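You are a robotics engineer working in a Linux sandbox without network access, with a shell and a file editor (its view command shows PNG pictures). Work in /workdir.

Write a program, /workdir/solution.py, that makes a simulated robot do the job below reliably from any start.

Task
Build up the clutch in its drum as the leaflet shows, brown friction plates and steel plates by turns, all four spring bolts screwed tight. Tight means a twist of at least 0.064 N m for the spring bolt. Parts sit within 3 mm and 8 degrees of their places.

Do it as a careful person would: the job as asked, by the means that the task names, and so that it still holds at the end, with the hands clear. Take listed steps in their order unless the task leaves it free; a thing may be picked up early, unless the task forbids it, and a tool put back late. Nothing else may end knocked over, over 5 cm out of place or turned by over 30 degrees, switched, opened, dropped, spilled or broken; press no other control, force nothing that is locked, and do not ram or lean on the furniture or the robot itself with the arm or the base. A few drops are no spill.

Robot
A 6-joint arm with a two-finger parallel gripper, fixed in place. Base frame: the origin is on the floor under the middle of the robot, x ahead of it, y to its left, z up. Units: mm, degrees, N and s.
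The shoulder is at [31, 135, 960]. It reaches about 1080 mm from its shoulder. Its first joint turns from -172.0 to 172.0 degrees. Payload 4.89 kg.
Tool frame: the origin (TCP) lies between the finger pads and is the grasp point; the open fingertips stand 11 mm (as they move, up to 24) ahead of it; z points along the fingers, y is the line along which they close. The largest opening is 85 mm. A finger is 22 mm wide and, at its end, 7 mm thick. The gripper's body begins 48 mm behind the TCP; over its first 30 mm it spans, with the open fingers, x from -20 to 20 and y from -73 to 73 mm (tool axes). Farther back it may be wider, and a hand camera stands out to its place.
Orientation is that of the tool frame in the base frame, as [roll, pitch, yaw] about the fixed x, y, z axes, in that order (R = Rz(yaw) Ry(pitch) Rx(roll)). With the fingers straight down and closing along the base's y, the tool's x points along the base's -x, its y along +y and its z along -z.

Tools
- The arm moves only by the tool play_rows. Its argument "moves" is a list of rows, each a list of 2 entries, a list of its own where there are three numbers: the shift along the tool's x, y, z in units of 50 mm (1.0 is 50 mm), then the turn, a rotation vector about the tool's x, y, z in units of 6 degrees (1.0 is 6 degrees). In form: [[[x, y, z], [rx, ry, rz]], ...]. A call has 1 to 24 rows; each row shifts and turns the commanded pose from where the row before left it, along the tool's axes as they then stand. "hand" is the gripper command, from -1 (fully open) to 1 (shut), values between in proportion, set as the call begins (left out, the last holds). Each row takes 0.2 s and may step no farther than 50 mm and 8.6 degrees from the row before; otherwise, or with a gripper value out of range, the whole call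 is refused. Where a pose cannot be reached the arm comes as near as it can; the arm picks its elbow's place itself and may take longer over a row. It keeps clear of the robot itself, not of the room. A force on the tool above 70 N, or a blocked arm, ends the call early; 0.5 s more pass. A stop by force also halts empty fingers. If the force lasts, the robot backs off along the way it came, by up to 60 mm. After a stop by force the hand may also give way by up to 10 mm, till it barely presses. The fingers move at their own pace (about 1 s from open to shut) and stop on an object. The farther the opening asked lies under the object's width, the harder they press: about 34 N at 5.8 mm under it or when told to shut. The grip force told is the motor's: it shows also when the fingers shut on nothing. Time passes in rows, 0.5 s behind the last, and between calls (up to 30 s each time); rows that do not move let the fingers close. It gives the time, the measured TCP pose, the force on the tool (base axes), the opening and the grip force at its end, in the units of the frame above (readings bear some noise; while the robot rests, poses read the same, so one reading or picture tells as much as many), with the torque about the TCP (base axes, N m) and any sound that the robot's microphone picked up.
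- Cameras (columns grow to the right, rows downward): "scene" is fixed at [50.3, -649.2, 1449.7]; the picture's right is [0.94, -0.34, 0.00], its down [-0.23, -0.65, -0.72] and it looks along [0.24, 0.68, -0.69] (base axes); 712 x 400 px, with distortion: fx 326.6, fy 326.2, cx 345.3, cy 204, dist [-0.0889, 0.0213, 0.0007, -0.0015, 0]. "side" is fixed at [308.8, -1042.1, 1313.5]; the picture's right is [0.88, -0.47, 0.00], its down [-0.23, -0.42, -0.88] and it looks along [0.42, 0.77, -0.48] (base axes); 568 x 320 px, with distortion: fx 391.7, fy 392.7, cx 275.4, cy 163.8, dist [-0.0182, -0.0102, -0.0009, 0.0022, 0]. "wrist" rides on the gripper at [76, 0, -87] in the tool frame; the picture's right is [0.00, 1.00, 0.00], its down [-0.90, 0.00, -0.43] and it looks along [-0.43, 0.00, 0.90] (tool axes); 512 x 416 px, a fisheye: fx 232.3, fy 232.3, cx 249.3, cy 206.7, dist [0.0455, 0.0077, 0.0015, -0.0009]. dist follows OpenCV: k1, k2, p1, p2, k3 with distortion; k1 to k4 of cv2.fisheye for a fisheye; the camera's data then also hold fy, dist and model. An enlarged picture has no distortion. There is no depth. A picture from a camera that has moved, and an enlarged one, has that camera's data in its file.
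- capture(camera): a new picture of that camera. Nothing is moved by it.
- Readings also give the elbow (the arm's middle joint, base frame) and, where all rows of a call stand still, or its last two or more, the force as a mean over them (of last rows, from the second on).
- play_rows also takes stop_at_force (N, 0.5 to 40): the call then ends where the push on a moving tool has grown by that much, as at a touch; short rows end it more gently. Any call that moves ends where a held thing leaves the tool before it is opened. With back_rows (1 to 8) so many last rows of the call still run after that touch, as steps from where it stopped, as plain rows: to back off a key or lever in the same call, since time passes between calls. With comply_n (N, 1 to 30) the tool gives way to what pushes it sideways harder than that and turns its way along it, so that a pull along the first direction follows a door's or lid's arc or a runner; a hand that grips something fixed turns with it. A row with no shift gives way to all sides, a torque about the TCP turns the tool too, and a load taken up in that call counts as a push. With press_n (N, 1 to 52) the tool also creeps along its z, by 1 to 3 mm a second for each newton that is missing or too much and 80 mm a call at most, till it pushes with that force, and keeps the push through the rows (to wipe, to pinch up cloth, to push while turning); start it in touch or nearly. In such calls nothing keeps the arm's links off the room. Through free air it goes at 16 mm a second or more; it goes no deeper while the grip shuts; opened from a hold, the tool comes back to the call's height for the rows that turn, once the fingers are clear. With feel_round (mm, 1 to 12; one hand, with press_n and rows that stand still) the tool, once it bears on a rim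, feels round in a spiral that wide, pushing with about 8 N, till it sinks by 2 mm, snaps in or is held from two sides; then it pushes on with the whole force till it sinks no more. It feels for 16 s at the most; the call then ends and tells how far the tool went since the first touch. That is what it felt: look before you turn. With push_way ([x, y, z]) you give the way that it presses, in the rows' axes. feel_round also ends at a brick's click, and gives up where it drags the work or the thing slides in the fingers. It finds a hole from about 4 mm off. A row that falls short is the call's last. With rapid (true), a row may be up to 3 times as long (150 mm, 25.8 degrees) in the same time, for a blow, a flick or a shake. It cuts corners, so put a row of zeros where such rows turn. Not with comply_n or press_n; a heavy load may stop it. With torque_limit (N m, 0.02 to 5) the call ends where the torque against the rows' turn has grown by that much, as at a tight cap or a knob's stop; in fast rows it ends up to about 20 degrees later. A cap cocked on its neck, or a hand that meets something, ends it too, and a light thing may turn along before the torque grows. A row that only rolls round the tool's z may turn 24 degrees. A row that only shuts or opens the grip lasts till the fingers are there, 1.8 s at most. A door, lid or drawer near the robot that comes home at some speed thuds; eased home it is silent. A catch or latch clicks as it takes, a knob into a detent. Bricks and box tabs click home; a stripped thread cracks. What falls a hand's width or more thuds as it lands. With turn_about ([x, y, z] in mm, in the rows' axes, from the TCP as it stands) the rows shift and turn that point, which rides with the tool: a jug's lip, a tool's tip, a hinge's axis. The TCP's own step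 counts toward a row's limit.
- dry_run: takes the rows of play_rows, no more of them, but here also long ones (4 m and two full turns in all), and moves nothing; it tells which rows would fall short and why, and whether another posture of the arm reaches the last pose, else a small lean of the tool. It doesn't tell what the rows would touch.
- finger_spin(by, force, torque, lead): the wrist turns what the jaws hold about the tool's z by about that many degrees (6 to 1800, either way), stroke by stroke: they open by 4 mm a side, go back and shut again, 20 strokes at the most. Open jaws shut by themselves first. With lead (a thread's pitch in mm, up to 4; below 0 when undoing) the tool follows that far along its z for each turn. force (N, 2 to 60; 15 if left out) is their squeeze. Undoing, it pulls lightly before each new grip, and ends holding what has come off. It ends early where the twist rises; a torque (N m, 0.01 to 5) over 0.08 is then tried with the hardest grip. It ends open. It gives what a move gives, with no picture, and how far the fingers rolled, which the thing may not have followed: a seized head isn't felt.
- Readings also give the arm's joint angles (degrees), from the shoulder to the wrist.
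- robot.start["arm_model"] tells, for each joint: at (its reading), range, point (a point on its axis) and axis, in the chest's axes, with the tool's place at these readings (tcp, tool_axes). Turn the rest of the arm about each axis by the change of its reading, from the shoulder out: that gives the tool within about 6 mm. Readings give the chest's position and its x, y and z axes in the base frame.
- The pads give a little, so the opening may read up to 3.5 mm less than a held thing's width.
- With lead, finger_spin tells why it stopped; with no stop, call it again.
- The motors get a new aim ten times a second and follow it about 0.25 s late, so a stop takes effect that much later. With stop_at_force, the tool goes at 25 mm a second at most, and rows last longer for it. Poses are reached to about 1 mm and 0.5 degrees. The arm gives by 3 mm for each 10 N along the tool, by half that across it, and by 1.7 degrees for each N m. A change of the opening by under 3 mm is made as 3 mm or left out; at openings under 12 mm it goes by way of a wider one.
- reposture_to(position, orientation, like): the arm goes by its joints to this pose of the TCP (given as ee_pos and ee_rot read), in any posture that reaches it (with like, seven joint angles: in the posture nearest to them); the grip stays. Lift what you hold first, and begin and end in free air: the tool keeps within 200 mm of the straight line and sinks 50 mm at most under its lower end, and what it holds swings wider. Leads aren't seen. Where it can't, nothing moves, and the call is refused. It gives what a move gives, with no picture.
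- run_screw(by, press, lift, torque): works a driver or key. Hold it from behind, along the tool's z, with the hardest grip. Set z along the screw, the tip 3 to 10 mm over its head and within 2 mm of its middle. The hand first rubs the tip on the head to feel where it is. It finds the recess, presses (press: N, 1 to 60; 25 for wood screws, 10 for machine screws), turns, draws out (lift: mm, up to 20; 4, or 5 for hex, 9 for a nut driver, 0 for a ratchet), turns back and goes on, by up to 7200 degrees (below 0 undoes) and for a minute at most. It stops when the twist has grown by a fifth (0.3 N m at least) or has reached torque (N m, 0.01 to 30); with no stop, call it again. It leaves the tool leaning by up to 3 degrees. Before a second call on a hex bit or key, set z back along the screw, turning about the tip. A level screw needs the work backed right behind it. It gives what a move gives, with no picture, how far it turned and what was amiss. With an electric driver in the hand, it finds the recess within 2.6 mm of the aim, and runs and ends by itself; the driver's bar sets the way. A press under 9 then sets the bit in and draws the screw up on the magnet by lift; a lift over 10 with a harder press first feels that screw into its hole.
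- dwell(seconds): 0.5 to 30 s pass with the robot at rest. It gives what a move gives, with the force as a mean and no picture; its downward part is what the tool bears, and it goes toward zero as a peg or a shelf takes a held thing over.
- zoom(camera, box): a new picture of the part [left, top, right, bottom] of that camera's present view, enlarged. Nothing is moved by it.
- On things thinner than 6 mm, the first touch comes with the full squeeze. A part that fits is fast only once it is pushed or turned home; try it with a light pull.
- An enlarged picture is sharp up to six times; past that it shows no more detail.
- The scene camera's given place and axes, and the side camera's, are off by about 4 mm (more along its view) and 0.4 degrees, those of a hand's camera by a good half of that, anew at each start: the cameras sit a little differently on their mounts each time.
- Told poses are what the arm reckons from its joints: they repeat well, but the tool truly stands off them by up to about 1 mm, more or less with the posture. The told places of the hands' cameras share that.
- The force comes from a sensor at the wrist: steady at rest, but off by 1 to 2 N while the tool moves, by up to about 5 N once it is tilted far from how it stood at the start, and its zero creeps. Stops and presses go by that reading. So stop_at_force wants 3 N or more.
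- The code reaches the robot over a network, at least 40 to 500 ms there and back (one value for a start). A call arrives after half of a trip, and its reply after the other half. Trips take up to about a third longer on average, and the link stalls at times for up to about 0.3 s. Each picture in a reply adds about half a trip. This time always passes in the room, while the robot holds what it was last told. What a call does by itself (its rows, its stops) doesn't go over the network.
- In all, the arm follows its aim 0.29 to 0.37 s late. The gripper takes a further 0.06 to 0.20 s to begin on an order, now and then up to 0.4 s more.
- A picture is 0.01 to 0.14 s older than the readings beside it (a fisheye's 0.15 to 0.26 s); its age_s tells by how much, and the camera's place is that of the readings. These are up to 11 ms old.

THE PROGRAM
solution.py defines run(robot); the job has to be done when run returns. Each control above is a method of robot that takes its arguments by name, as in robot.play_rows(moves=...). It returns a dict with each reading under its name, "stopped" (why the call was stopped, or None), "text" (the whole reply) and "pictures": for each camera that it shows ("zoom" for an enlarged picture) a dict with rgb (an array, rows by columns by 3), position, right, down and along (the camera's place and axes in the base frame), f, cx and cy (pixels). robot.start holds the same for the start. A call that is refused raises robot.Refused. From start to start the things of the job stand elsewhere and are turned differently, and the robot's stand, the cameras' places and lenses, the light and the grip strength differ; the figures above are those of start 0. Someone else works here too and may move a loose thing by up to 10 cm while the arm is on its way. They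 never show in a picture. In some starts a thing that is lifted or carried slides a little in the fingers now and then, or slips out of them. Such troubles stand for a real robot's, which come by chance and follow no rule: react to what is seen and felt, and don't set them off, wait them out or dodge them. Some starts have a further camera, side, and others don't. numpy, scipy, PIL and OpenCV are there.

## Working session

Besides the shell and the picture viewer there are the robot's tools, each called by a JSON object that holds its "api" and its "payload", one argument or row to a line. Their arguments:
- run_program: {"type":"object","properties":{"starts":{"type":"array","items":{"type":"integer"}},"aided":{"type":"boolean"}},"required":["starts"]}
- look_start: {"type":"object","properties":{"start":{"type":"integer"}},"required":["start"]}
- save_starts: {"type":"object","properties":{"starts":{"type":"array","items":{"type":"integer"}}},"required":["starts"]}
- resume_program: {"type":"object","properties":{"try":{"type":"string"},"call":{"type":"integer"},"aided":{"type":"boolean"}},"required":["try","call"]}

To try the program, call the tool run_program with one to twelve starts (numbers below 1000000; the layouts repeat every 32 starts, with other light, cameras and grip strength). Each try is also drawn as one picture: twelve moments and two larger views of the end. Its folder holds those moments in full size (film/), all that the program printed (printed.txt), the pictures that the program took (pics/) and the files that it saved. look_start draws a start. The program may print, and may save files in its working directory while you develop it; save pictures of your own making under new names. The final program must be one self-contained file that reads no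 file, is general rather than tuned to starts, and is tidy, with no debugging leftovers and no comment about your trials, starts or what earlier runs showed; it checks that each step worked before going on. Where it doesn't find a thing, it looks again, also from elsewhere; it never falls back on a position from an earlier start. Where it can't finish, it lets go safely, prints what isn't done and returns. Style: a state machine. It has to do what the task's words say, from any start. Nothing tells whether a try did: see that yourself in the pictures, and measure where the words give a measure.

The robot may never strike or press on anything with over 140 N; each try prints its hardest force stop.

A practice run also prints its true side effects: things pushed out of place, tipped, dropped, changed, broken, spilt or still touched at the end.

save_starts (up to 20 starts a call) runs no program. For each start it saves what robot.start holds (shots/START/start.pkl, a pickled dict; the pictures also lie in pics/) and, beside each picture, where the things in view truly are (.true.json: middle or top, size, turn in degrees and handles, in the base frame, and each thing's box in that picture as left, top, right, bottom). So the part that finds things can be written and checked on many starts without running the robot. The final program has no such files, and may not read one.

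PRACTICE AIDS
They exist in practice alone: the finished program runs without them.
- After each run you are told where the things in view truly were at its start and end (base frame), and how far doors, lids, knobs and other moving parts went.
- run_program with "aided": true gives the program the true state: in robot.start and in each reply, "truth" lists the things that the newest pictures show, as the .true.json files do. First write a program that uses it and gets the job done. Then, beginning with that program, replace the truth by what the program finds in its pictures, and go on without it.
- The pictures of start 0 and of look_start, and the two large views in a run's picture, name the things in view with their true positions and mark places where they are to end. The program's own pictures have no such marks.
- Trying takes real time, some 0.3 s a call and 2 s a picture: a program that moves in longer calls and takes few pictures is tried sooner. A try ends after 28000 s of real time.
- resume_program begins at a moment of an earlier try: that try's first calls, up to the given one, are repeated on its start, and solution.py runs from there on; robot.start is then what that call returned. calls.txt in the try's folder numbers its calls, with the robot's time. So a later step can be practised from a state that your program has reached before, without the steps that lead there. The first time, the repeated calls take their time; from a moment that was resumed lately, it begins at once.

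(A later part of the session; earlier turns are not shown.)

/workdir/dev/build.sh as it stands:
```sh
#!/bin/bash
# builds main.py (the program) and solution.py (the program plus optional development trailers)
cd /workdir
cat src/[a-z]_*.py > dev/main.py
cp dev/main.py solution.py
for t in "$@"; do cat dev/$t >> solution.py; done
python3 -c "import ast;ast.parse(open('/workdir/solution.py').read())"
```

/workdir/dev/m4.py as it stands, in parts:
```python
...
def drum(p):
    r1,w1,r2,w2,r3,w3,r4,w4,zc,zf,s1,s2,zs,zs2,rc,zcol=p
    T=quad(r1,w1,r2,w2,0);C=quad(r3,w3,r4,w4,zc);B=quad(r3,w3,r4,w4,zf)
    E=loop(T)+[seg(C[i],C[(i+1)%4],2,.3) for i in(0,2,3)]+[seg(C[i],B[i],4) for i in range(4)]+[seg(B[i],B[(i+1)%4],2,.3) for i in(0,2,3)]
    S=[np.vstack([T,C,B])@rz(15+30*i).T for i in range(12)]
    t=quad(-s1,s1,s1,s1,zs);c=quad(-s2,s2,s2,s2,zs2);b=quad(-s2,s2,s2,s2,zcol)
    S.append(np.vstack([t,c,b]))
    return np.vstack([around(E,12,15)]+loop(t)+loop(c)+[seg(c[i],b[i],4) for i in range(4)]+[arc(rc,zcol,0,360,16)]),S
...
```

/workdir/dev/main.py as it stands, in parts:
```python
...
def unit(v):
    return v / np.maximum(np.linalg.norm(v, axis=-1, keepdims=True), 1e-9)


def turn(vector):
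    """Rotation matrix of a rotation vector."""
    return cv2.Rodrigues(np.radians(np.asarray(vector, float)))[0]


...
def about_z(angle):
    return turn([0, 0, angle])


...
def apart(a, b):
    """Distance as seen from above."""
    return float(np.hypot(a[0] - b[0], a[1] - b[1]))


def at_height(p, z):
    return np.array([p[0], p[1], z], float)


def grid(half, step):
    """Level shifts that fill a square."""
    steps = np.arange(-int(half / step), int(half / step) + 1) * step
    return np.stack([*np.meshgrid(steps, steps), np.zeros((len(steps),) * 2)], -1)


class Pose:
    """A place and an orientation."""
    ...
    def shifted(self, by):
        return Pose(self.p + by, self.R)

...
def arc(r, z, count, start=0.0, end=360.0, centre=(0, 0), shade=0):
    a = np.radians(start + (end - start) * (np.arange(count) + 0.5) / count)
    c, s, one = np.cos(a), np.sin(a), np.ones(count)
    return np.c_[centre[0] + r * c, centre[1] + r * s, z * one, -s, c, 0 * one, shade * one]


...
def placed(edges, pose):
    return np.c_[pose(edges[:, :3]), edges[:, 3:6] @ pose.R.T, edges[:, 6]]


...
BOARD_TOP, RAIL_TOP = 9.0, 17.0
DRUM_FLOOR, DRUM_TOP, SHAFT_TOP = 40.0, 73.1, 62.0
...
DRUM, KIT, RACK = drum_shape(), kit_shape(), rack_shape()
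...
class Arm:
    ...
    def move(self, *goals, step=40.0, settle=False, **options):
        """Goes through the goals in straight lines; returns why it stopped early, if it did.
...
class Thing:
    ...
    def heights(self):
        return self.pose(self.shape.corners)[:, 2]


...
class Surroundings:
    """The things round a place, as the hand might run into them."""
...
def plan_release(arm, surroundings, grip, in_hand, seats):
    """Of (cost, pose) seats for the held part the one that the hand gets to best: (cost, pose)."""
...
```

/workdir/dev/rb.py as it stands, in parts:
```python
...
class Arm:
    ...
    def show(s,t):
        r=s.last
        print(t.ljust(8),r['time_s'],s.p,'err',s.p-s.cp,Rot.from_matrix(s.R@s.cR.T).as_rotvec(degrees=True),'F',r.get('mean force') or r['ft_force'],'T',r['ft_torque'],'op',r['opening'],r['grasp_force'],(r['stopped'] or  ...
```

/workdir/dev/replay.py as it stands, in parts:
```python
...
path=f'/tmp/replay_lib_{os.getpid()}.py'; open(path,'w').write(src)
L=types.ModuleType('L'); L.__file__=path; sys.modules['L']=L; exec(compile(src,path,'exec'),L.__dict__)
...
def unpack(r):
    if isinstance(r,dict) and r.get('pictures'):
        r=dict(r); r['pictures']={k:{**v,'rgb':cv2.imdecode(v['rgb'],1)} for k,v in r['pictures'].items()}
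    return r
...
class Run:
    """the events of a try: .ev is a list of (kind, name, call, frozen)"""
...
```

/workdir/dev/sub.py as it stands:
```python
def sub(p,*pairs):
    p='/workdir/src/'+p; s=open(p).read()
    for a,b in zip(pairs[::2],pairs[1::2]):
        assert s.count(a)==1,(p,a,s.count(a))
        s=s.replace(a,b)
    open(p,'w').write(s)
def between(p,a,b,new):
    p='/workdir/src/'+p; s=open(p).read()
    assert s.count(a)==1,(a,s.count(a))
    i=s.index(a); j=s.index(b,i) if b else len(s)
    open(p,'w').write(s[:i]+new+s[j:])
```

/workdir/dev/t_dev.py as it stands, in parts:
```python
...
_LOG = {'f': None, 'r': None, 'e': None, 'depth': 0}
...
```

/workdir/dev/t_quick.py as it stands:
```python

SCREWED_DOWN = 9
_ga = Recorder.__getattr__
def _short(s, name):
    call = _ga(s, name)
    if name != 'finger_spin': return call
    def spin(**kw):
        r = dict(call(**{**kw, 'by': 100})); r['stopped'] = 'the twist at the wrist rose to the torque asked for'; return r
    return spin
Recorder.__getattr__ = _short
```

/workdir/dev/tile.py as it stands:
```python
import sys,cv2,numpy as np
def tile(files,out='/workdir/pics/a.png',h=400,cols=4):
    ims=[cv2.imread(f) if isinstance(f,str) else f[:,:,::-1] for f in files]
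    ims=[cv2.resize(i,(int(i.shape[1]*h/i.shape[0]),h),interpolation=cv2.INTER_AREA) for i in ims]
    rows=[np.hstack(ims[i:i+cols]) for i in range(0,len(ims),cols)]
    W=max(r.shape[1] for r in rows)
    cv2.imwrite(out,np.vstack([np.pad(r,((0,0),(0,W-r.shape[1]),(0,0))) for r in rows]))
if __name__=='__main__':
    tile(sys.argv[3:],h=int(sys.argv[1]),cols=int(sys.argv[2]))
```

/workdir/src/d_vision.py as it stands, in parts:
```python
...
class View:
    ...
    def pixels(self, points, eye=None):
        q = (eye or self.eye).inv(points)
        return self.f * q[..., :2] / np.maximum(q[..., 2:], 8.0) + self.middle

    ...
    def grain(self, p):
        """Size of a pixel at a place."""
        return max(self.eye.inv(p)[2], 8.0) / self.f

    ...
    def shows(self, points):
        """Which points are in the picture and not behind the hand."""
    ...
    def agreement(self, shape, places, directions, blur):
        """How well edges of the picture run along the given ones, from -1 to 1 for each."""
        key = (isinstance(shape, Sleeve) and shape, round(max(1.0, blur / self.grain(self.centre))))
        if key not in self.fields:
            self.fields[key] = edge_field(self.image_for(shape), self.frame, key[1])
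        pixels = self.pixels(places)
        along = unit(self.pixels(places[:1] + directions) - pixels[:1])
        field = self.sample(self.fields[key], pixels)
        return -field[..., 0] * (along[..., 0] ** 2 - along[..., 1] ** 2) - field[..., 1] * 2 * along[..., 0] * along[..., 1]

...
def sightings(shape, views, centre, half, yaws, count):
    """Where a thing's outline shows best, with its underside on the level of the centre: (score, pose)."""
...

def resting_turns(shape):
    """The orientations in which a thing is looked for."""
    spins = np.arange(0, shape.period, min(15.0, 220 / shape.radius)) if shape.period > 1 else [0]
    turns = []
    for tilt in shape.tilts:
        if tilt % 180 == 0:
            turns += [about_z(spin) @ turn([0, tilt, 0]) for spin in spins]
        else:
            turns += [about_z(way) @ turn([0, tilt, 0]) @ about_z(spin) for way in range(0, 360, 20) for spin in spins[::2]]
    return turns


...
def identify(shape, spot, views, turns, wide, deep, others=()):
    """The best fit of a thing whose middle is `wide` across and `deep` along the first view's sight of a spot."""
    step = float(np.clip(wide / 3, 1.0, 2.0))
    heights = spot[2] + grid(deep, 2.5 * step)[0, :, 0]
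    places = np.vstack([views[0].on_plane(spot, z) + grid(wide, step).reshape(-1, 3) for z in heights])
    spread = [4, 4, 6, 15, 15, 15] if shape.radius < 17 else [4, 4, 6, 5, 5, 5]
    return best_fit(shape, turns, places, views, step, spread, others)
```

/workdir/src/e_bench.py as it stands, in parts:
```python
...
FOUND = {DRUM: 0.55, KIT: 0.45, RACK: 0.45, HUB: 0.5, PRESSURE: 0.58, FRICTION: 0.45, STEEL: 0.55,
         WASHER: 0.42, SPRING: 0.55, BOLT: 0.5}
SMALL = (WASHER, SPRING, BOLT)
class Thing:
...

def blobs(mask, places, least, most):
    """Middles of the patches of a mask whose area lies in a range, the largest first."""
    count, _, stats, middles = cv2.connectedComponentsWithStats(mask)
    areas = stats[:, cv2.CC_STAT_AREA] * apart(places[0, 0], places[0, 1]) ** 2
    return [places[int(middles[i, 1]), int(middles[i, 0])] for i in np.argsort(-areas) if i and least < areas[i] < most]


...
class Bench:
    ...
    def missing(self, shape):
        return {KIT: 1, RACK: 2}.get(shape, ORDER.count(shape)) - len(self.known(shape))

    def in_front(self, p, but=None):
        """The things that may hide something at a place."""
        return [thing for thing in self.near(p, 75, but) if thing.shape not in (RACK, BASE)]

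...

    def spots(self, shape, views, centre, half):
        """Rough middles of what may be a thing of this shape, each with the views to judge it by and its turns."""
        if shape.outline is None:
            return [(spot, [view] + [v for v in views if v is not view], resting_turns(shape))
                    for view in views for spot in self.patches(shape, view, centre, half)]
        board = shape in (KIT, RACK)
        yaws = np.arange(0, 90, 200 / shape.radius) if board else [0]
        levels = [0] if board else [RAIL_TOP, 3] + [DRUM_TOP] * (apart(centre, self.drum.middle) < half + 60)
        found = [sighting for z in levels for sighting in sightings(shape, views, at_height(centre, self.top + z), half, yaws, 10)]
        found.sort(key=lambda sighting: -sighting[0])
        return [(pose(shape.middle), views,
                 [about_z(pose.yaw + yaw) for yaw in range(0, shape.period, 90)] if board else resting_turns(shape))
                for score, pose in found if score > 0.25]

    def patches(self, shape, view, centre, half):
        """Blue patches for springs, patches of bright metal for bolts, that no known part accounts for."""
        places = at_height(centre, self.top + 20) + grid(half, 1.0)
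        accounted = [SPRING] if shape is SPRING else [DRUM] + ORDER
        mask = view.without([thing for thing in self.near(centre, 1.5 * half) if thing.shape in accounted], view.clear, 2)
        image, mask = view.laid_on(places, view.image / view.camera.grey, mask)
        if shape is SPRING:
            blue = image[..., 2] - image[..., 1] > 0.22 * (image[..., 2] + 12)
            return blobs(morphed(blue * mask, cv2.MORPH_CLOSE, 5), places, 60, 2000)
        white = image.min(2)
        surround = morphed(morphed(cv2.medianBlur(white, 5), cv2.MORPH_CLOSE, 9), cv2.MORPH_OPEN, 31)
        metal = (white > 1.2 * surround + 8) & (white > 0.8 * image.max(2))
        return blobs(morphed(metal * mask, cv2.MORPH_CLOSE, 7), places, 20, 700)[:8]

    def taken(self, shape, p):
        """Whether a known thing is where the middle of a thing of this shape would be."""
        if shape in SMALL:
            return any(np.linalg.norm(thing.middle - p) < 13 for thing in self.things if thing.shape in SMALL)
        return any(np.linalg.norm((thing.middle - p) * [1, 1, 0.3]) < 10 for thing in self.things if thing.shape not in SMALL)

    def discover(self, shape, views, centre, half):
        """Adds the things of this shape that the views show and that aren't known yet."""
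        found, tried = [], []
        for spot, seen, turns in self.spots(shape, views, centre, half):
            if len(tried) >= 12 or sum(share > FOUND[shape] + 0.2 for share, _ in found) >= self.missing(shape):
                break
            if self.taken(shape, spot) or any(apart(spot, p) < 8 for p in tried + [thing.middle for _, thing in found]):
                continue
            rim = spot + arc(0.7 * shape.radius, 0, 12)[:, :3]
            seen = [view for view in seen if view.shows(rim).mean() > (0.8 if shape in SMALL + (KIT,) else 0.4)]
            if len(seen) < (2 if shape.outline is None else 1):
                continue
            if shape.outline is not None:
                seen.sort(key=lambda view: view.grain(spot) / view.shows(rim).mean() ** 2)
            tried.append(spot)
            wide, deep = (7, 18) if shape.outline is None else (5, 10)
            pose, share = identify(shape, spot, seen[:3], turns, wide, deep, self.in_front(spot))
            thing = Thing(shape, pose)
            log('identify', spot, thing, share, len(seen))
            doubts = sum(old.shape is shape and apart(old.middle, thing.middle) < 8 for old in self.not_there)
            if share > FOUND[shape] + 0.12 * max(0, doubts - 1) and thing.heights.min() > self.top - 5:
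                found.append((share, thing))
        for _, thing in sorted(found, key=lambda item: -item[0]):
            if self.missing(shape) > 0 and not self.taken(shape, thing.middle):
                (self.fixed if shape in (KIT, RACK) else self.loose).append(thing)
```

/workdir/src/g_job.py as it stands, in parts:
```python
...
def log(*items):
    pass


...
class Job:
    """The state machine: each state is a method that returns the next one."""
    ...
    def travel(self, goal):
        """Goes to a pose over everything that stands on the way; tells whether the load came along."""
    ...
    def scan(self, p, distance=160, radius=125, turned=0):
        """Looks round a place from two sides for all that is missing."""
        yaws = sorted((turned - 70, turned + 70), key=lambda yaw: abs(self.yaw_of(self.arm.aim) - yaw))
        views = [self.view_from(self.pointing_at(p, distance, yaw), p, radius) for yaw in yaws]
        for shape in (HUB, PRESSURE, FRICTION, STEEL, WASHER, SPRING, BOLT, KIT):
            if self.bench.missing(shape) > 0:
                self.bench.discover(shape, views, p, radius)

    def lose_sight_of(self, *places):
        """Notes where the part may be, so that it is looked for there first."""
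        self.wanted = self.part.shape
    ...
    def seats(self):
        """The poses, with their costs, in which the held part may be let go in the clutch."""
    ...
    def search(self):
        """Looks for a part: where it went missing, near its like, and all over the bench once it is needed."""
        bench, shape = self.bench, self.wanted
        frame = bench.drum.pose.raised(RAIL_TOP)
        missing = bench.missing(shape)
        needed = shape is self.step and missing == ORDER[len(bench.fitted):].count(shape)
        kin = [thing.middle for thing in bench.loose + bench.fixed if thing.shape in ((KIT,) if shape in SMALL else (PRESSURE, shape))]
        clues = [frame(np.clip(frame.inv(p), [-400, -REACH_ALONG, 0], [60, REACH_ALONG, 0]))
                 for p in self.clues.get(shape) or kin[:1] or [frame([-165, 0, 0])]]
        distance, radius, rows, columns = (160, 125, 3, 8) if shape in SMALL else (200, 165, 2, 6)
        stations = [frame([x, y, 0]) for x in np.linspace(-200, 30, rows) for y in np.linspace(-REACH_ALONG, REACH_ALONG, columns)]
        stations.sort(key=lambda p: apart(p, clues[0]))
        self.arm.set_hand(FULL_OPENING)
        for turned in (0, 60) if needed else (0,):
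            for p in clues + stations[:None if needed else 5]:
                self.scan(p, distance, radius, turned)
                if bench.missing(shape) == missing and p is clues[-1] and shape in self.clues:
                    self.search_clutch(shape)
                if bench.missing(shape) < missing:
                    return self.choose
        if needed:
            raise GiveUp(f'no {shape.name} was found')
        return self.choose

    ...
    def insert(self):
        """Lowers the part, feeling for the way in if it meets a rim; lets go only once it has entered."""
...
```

```bash
cd /workdir; sed -n 70,200p dev/replay.py; cat dev/resume.py; grep -n "#25[0-9]\|#26[0-9]\|#27[0-9]" runs/035_start266/log.txt | cut -c1-170 | head -30; ls runs/035_start266 runs/035_start266/film
```

```text
    c=(v.pixels(p)+0.5)*scale-0.5; s=r/v.grain(p)*scale; h=size/2
    return cv2.warpAffine(im,np.array([[h/s,0,h-c[0]*h/s],[0,h/s,h-c[1]*h/s]]),(size,size),flags=cv2.INTER_AREA)
class Run:
    """the events of a try: .ev is a list of (kind, name, call, frozen)"""
    def __init__(s,run):
        s.name=run; s.rec=records(run); s.ev=[]; f=open(f'/workdir/runs/{run}/events.pkl','rb')
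        while True:
            try: s.ev.append(pickle.load(f))
            except (EOFError,pickle.UnpicklingError): break
        s.camera=L.thaw([e for e in s.ev if e[0]=='state'][-1][3]).camera
    def view(s,n,opening=None,centre=(0,0,0)):
        r=unpack(s.rec[n][2])
        v=L.View(r['pictures']['zoom'],s.camera,r['opening'] if opening is None else opening,centre); v.n=n; v.opening=opening; return v
    def thaw(s,e,views=True): return L.thaw(e[3],None,s.view if views else None)
    def job(s,call,name=None):
        e=[e for e in s.ev if e[0]=='state' and e[2]<=call and name in (None,e[1])][-1]
        return s.thaw(e)
    def fits(s,shape=None,where=None,calls=None):
        for e in s.ev:
            if e[0]!='state' and (where is None or e[1] in where) and (calls is None or e[2] in calls) and (shape is None or s.thaw(e,False)[0][0] is shape):
                a,k,out=s.thaw(e); yield types.SimpleNamespace(kind=e[0],where=e[1],n=e[2],shape=a[0],guess=a[1],views=a[2],args=a,kw=k,pose=out[0],share=out[1],others=k.get('others',a[-1] if isinstance(a[-1],(list,tuple)) and len(a)>5 else ()))
if __name__=='__main__':
    replay(sys.argv[1],int(sys.argv[2]) if len(sys.argv)>2 else 1e9)
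"""resume.py run:call[:state] ...: writes dev/t_res.py, which restores the job at the last state begun by that call"""
import sys,pickle,base64
out=[]
for arg in sys.argv[1:]:
    run,call,*name=arg.split(':')
    def load(p):
        f=open(p,'rb'); ev=[]
        while True:
            try: ev.append(pickle.load(f))
            except (EOFError,pickle.UnpicklingError): return ev
    e=[e for e in load(f'/workdir/runs/{run}/events.pkl') if e[0]=='state' and e[2]<=int(call) and (not name or e[1]==name[0])][-1]
    rec=load(f'/workdir/runs/{run}/record.pkl'); r=[x[2] for x in rec[1:e[2]+1] if isinstance(x[2],dict) and 'time_s' in x[2]][-1]
    out.append((r['time_s'],e[1],base64.b64encode(e[3])))
    print(run,'state',e[1],'call',e[2],'time',r['time_s'])
open('/workdir/dev/t_res.py','w').write(f'\n_RESUME = {out!r}\n')
148:#251 t572 locate <pressure [822.1 -415.2 764.8] y59 t6.3> [-0.1 -0.1 -0.2] 0.99
149:#251 t572 grasp lean 6.26 entry 29.80 cost 0.00 
150:#255 t580 down False 0.13 [-0.4 0.1 0.2]
151:#256 t582 gripped 20.70 33.00
152:#257 t584 carry 12.79 [919.7 -164.7 805.2]
153:#258 t586 STOPPED stopped in row 9: the held thing left the tool; the commanded pose is now the measured one
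154:#258 t586 dropped stopped in row 9: the held thing left the tool; the commanded pose is now the measured one P[918.0 -168.4 881.1][-1.1 -179.7 0.2]
155:#266 t602 identify [773.0 -213.6 752.7] <pressure [771.5 -217.7 762.6] y64 t3.1> 0.19 2
156:#266 t602 identify [902.7 -160.6 822.8] <pressure [896.7 -160.9 815.7] y38 t3.5> 0.30 2
157:#266 t602 identify [918.4 -144.9 822.8] <pressure [915.8 -152.3 812.4] y18 t0.2> 0.28 2
158:#266 t602 identify [947.9 -166.5 752.7] <pressure [944.0 -173.6 744.4] y0 t0.0> 0.00 2
159:#266 t602 identify [1079.5 -221.5 752.7] <pressure [1087.2 -219.1 747.9] y4 t2.9> 0.32 2
160:#266 t602 identify [957.7 -355.1 752.7] <pressure [959.2 -359.2 747.8] y46 t1.4> 0.20 2
161:#266 t602 identify [910.5 -178.3 822.8] <pressure [913.0 -175.5 830.5] y-1 t2.6> 0.27 2
162:#266 t602 identify [942.0 -172.4 766.7] <pressure [938.0 -179.7 758.4] y0 t0.0> 0.00 2
163:#266 t602 identify [1079.5 -239.2 752.7] <pressure [1077.8 -234.7 757.0] y4 t0.7> 0.32 2
164:#266 t602 identify [934.1 -154.7 822.8] <pressure [940.8 -153.8 812.2] y63 t2.3> 0.26 2
165:#266 t602 identify [771.1 -252.9 752.7] <pressure [766.7 -249.0 754.7] y47 t2.0> 0.17 2
166:#266 t602 identify [926.3 -182.2 822.8] <pressure [927.6 -177.7 825.8] y64 t2.3> 0.23 2
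167:#270 t618 identify [849.3 -376.8 766.7] <pressure [856.9 -368.8 761.8] y67 t2.1> 0.15 2
168:#270 t618 identify [847.3 -557.5 752.7] <pressure [848.6 -555.6 755.5] y17 t2.8> 0.17 2
169:#270 t618 identify [747.1 -351.3 752.7] <pressure [742.8 -352.6 754.3] y46 t1.4> 0.17 2
170:#270 t618 identify [851.3 -365.0 752.7] <pressure [847.3 -363.5 755.5] y66 t2.6> 0.18 2
171:#270 t618 identify [849.3 -530.0 752.7] <pressure [845.5 -530.4 756.4] y73 t1.6> 0.17 2
172:#270 t618 identify [851.3 -473.1 752.7] <pressure [847.8 -472.5 758.2] y63 t2.6> 0.13 2
173:#270 t618 identify [853.2 -420.0 752.7] <pressure [849.4 -420.6 753.3] y33 t1.8> 0.14 2
174:#270 t618 identify [851.3 -443.6 752.7] <pressure [849.3 -446.2 750.9] y-1 t3.8> 0.13 2
175:#270 t618 identify [753.0 -363.1 766.7] <pressure [756.0 -359.5 762.1] y36 t1.0> 0.15 2
176:#270 t618 identify [843.4 -425.9 766.7] <pressure [846.8 -421.6 757.8] y30 t0.2> 0.15 2
177:#270 t618 identify [849.3 -486.8 766.7] <pressure [846.6 -485.5 760.6] y15 t1.9> 0.14 2
runs/035_start266:
calls.txt
events.pkl
film
film.png
log.txt
pics
printed.txt
record.pkl
solution.py

runs/035_start266/film:
00_0s.png
01_49s.png
02_78s.png
03_115s.png
04_172s.png
05_249s.png
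06_310s.png
07_436s.png
08_540s.png
09_749s.png
10_880s.png
11_1008s.png
```

```bash
cd /workdir; cat > /tmp/v1.py <<'E'
import sys; sys.path.insert(0,'/workdir/dev')
from replay import *
R=Run('035_start266')
ims=[]
for n in range(258,280):
    if R.rec[n][0]=='zoom':
        r=unpack(R.rec[n][2]); ims.append(cv2.resize(r['pictures']['zoom']['rgb'],(480,400))); print(n,r['pictures']['zoom']['rgb'].shape)
ims=ims[:6]
im=np.vstack([np.hstack(ims[:3]),np.hstack(ims[3:6])])
cv2.imwrite('/tmp/v1.png',im[...,::-1])
E
python3 /tmp/v1.py; nproc
```

```text
264 (512, 512, 3)
266 (512, 512, 3)
268 (512, 512, 3)
270 (512, 512, 3)
273 (512, 512, 3)
275 (512, 512, 3)
277 (512, 512, 3)
279 (512, 512, 3)
2
```

View /tmp/v1.png

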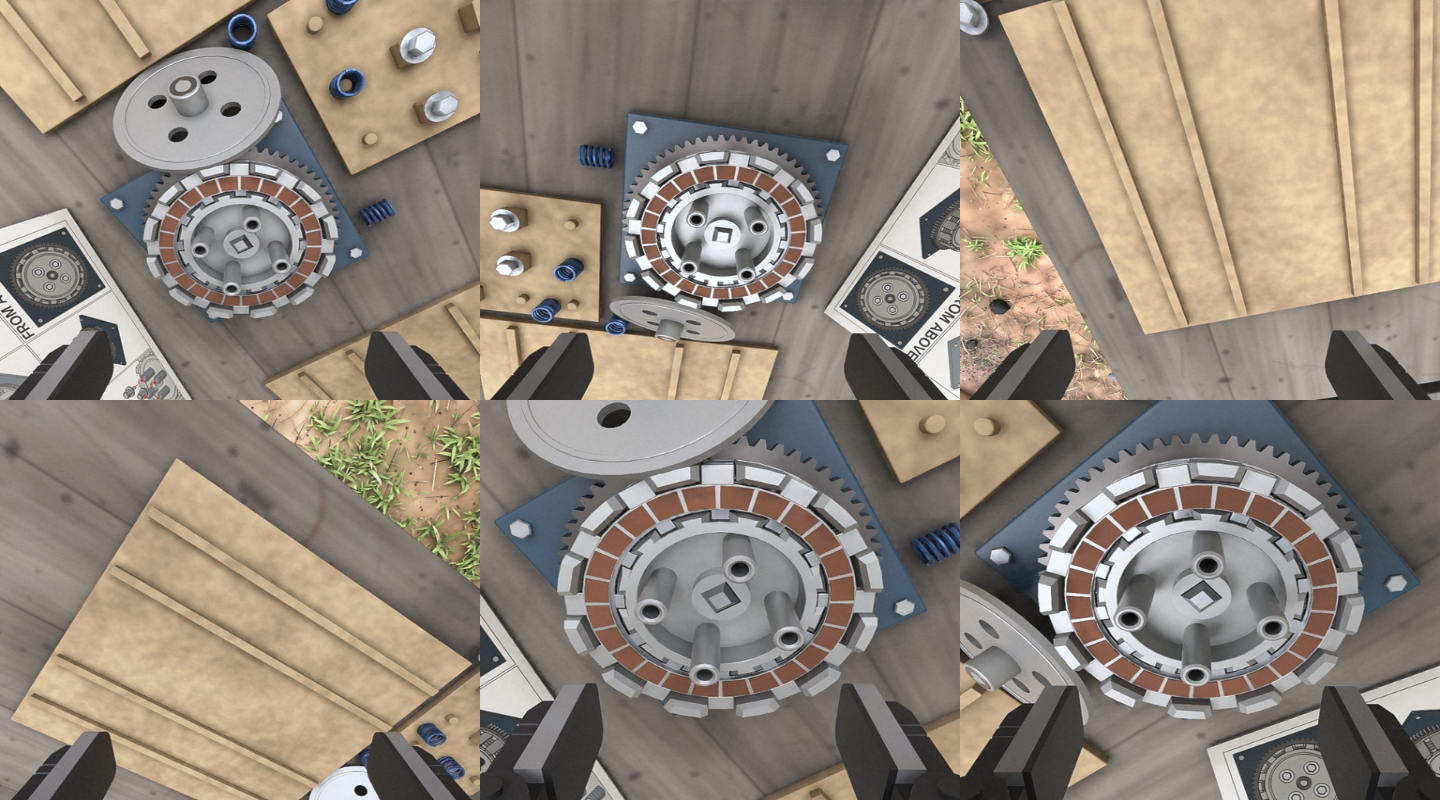

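```bash
cd /workdir; cp -r src /tmp/src_before_lean; python3 - <<'E'
import sys; sys.path.insert(0,'dev')
from sub import *
sub('d_vision.py',
"""        along = unit(self.pixels(places[:1] + directions) - pixels[:1])
""",
"""        along = unit(self.pixels(places[len(places) // 2] + directions) - pixels[len(places) // 2])
""",
"""def resting_turns(shape):
    \"\"\"The orientations in which a thing is looked for.\"\"\"
    spins = np.arange(0, shape.period, min(15.0, 220 / shape.radius)) if shape.period > 1 else [0]
    turns = []
""",
"""def leaning_sightings(shape, view, centre, half, count):
    \"\"\"Where a thing's round outline shows best at any tilt: (score, middle, the likeliest orientations).\"\"\"
    step = float(np.clip(shape.radius / 18, 1.5, 3.0))
    spacing = np.degrees(1.8 * step / shape.radius)
    turns = [about_z(way) @ turn([0, tilt, 0]) for tilt in np.arange(spacing, 80, spacing)
             for way in np.arange(0, 360, spacing / np.sin(np.radians(tilt)))]
    places, scores = centre + grid(half, step).reshape(-1, 3), []
    for R in turns:
        edges = placed(shape.outline[::3], Pose(-R @ shape.middle, R))
        scores.append(view.agreement(shape, edges[:, :3] + places[:, None], edges[:, 3:6], 0.6 * step).mean(1))
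    scores, found = np.array(scores), []
    for _ in range(count):
        best = places[scores.max(0).argmax()]
        near = np.linalg.norm(places - best, axis=1) < 4 * step
        found.append((float(scores.max()), best, [turns[i] for i in np.argsort(-scores[:, near].max(1))[:8]]))
        scores[:, near] = -1
    return found


def spins_of(shape):
    \"\"\"The turns about its own axis that a search for a thing has to try.\"\"\"
    return np.arange(0, shape.period, min(15.0, 220 / shape.radius)) if shape.period > 1 else [0]


def resting_turns(shape):
    \"\"\"The orientations in which a thing is looked for.\"\"\"
    spins, turns = spins_of(shape), []
""")
between('e_bench.py', "    def spots(self", "    def patches(self", '''    def spots(self, shape, views, centre, half):
        """Rough middles of what may be a thing of this shape.

        With each come the views to judge it by, the turns to try, and how far off it may be across and along the first view.
        """
        if shape.outline is None:
            return [(spot, [view] + [v for v in views if v is not view], resting_turns(shape), 7, 18)
                    for view in views for spot in self.patches(shape, view, centre, half)]
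        board = shape in (KIT, RACK)
        yaws = np.arange(0, 90, 200 / shape.radius) if board else [0]
        levels = [0] if board else [RAIL_TOP, 3] + [DRUM_TOP] * (apart(centre, self.drum.middle) < half + 60)
        found = [sighting for z in levels for sighting in sightings(shape, views, at_height(centre, self.top + z), half, yaws, 10)]
        spots = []
        for score, pose in sorted(found, key=lambda sighting: -sighting[0]):
            if score > 0.25:
                spot = pose(shape.middle)
                turns = [about_z(pose.yaw + yaw) for yaw in range(0, shape.period, 90)] if board else resting_turns(shape)
                spots.append((spot, sorted(views, key=lambda view: view.grain(spot) / (in_view(shape, spot, view) + 0.01) ** 2), turns, 5, 10))
        return spots

    def leaning_spots(self, shape, views, centre, half):
        """The same for a flat thing that has fallen and leans on something."""
        centre = at_height(centre, self.top + 0.8 * shape.radius + 5)
        found = [(*sighting, view) for view in views for sighting in leaning_sightings(shape, view, centre, half, 8)]
        return [(spot, [view] + [v for v in views if v is not view], [R @ about_z(spin) for R in turns for spin in spins_of(shape)], 4, 40)
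                for _, spot, turns, view in sorted(found, key=lambda sighting: -sighting[0])]

''')
between('e_bench.py', "    def discover(self", "            thing = Thing(shape, pose)", '''    def discover(self, shape, views, centre, half, leaning=False):
        """Adds the things of this shape that the views show and that aren't known yet."""
        found, tried = [], []
        for spot, seen, turns, wide, deep in (self.leaning_spots if leaning else self.spots)(shape, views, centre, half):
            if len(tried) >= 12 or sum(share > FOUND[shape] + 0.2 for share, _ in found) >= self.missing(shape):
                break
            if self.taken(shape, spot) or any(apart(spot, p) < 8 for p in tried + [thing.middle for _, thing in found]):
                continue
            seen = [view for view in seen if in_view(shape, spot, view) > (0.8 if shape in SMALL + (KIT,) else 0.4)]
            if len(seen) < (2 if shape.outline is None else 1):
                continue
            tried.append(spot)
            pose, share = identify(shape, spot, seen[:3], turns, wide, deep, self.in_front(spot))
''')
sub('e_bench.py', "def blobs(mask", '''def in_view(shape, spot, view):
    """About how much of a thing at a spot a view would show."""
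    return view.shows(spot + arc(0.7 * shape.radius, 0, 12)[:, :3]).mean()


def blobs(mask''')
E
cat > /tmp/t1.py <<'E'
import sys,time; sys.path.insert(0,'/workdir/dev')
from replay import *
L._LOG['f']=sys.stdout
R=Run('035_start266')
job=R.job(262,'search'); b=job.bench
p=L.at_height(job.clues[L.PRESSURE][0],b.top+17)
views=[R.view(n,None,p) for n in (264,266)]
t=time.time()
b.discover(L.PRESSURE,views,p,165,True); print(time.time()-t)
L.log(b.loose)
E
python3 /tmp/t1.py; grep -n "" runs/033_start229/log.txt | cut -c1-170 | head -30
```

```text
1:#0 t0 choose <steel [919.0 -611.0 757.0] y2 t0.2> True 39.79
2:#4 t385 locate <steel [918.0 -610.6 757.2] y2 t0.2> [-1.0 0.5 0.1] 1.00
3:#4 t385 grasp lean 44.00 entry 19.60 cost 20.80 
4:#8 t393 down False 0.49 [0.0 -0.0 0.7]
5:#9 t394 gripped 14.80 32.10
6:#10 t396 aside 18.02 P[764.3 239.0 758.8][0.0 0.0 18.7]
7:#12 t403 STOPPED stopped in row 4: the held thing left the tool; the commanded pose is now the measured one
8:#12 t403 dropped stopped in row 4: the held thing left the tool; the commanded pose is now the measured one P[847.8 -133.4 867.0][20.9 135.4 -10.7]
9:#20 t417 identify [903.6 -174.0 813.9] <steel [903.6 -173.6 808.3] y16 t2.0> 0.26 2
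10:#20 t417 identify [929.2 -103.3 743.8] <steel [926.1 -104.7 748.3] y29 t1.3> 0.33 2
11:#20 t417 identify [770.1 -213.3 743.8] <steel [767.4 -219.0 743.2] y-0 t0.4> 0.09 2
12:#20 t417 identify [901.7 -158.3 813.9] <steel [900.8 -159.6 804.6] y16 t1.0> 0.26 2
13:#20 t417 identify [905.6 -138.7 813.9] <steel [909.0 -144.3 818.1] y24 t1.3> 0.25 2
14:#20 t417 identify [925.2 44.0 757.8] <steel [928.5 51.7 749.1] y18 t3.1> 0.21 2
15:#20 t417 identify [927.2 53.8 743.8] <steel [929.0 50.4 750.4] y20 t0.3> 0.17 2
16:#20 t417 identify [764.2 -95.5 757.8] <steel [757.8 -88.9 755.7] y-3 t1.2> 0.28 2
17:#20 t417 identify [931.1 -172.1 813.9] <steel [933.5 -167.1 805.0] y7 t2.7> 0.28 2
18:#20 t417 identify [776.0 -85.6 813.9] <steel [772.9 -80.8 810.5] y5 t2.9> 0.16 2
19:#20 t417 identify [939.0 -181.9 757.8] <steel [936.6 -187.3 749.5] y0 t0.0> 0.00 2
20:#20 t417 identify [760.2 -105.3 743.8] <steel [756.0 -100.2 736.4] y4 t2.2> 0.22 2
21:#25 t428 on clutch <steel [920.4 -165.6 798.7] y-0 t3.4> 0.56
22:#29 t437 identify [933.1 -105.5 757.8] <steel [932.4 -104.1 755.2] y9 t1.9> 0.39 2
23:#29 t437 identify [909.5 -142.8 813.9] <steel [914.6 -141.9 817.6] y24 t1.5> 0.23 2
24:#29 t437 identify [935.0 -172.3 813.9] <steel [935.8 -173.4 806.2] y14 t0.2> 0.27 2
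25:#29 t437 identify [939.0 -154.6 813.9] <steel [936.4 -156.3 809.4] y16 t0.7> 0.21 2
26:#29 t437 identify [937.0 45.8 757.8] <steel [936.7 41.2 756.4] y12 t0.6> 0.18 2
27:#29 t437 identify [903.6 -158.5 757.8] <steel [898.8 -163.8 749.5] y0 t0.0> 0.00 2
28:#29 t437 identify [905.6 -172.3 813.9] <steel [908.1 -171.2 806.3] y4 t1.6> 0.26 2
29:#29 t437 identify [923.2 53.6 757.8] <steel [924.0 50.2 748.6] y28 t3.2> 0.18 2
30:#29 t437 identify [937.0 -184.1 757.8] <steel [933.2 -190.1 749.5] y0 t0.0> 0.00 2Traceback (most recent call last):
  File "/tmp/t1.py", line 7, in <module>
    views=[R.view(n,None,p) for n in (264,266)]
           ~~~~~~^^^^^^^^^^
  File "/workdir/dev/replay.py", line 82, in view
    v=L.View(r['pictures']['zoom'],s.camera,r['opening'] if opening is None else opening,centre); v.n=n; v.opening=opening; return v
                                            ~^^^^^^^^^^^
KeyError: 'opening'
```

```bash
cd /workdir; cat > /tmp/t1.py <<'E'
import sys,time; sys.path.insert(0,'/workdir/dev')
from replay import *
L._LOG['f']=sys.stdout
for run,call,ns,shape in (('035_start266',262,(264,266),L.PRESSURE),('033_start229',16,(18,20),L.STEEL)):
    R=Run(run)
    job=R.job(call,'search'); b=job.bench
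    b.__dict__.setdefault('not_there',[])
    p=L.at_height(job.clues[shape][0],b.top+17)
    views=[R.view(n,85,p) for n in ns]
    t=time.time()
    b.discover(shape,views,p,165,True); print(time.time()-t)
    L.log(b.loose[-1:])
E
python3 /tmp/t1.py
```

```text
 identify [888.4 -270.4 789.0] <pressure [891.9 -272.7 782.6] y-91 t41.7> 0.95 2
31.857073545455933
 (<pressure [891.9 -272.7 782.6] y-91 t41.7>)
 identify [923.0 -98.5 788.8] <steel [924.4 -98.3 784.5] y-124 t24.8> 0.29 2
 identify [923.0 -86.5 788.8] <steel [926.4 -90.2 781.8] y122 t49.7> 0.79 2
31.835654258728027
 (<steel [926.4 -90.2 781.8] y122 t49.7>)
```

```bash
cd /workdir; python3 - <<'E'
import sys; sys.path.insert(0,'dev')
from sub import *
sub('g_job.py',
"""                self.bench.discover(shape, views, p, radius)

""",
"""                self.bench.discover(shape, views, p, radius)
        return views

""",
"""        \"\"\"Looks round a place from two sides for all that is missing.\"\"\"""",
"""        \"\"\"Looks round a place from two sides for all that is missing; returns the views.\"\"\"""",
"""                self.scan(p, distance, radius, turned)
                if bench.missing(shape) == missing and p is clues[-1] and shape in self.clues:
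""",
"""                views = self.scan(p, distance, radius, turned)
                if bench.missing(shape) == missing and shape.outline is not None and shape in self.clues:
                    bench.discover(shape, views, p, 0.85 * radius, leaning=True)
                if bench.missing(shape) == missing and p is clues[-1] and shape in self.clues:
""")
E
cat > dev/t_drop.py <<'E'

_carry = Job.carry
def _dropping(self):
    arm, k = self.arm, len(self.bench.fitted)
    done = self.__dict__.setdefault('drops', {})
    if done.get(k, 0) >= DROPS.get(k, 0): return _carry(self)
    done[k] = done.get(k, 0) + 1; self.tries = 0
    rng = np.random.default_rng(int(abs(arm.pose.p).sum() * 1000))
    _, seat = plan_release(arm, Surroundings(arm, self.bench, self.bench.drum.middle), self.grip, self.in_hand, self.seats())
    if not seat: return _carry(self)
    highest = max(thing.heights.max() for thing in self.clutch)
    over = Pose(at_height(seat.p, highest + 16), seat.R) @ self.in_hand.inv
    back = unit((arm.pose.p - over.p) * [1, 1, 0])
    d = rng.uniform(0, 90)
    if not self.travel(over.shifted(back * (d + 25))): return self.dropped
    log('DROP', self.part.shape, d)
    arm.move(over.shifted(back * max(0, d - 25)), step=15, hand=float(np.clip(1 - 2 * (self.grip.release + 4 * (not self.grip.inside)) / 85, -1, 1)))
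    arm.reading = {**arm.reading, 'stopped': 'the held thing left the tool'}
    return self.dropped
Job.carry = _dropping
_choose2 = Job.choose
def _until2(self):
    return None if len(self.bench.fitted) > max(DROPS) else _choose2(self)
Job.choose = _until2
E
echo 'DROPS = {0: 3, 1: 2}' > dev/t_d1.py; echo 'DROPS = {9: 2, 10: 1, 12: 1, 13: 1, 14: 1, 16: 1, 17: 1}' > dev/t_d2.py
dev/build.sh t_dev.py t_quick.py t_drop.py t_d1.py
```

```text
(no output)
```

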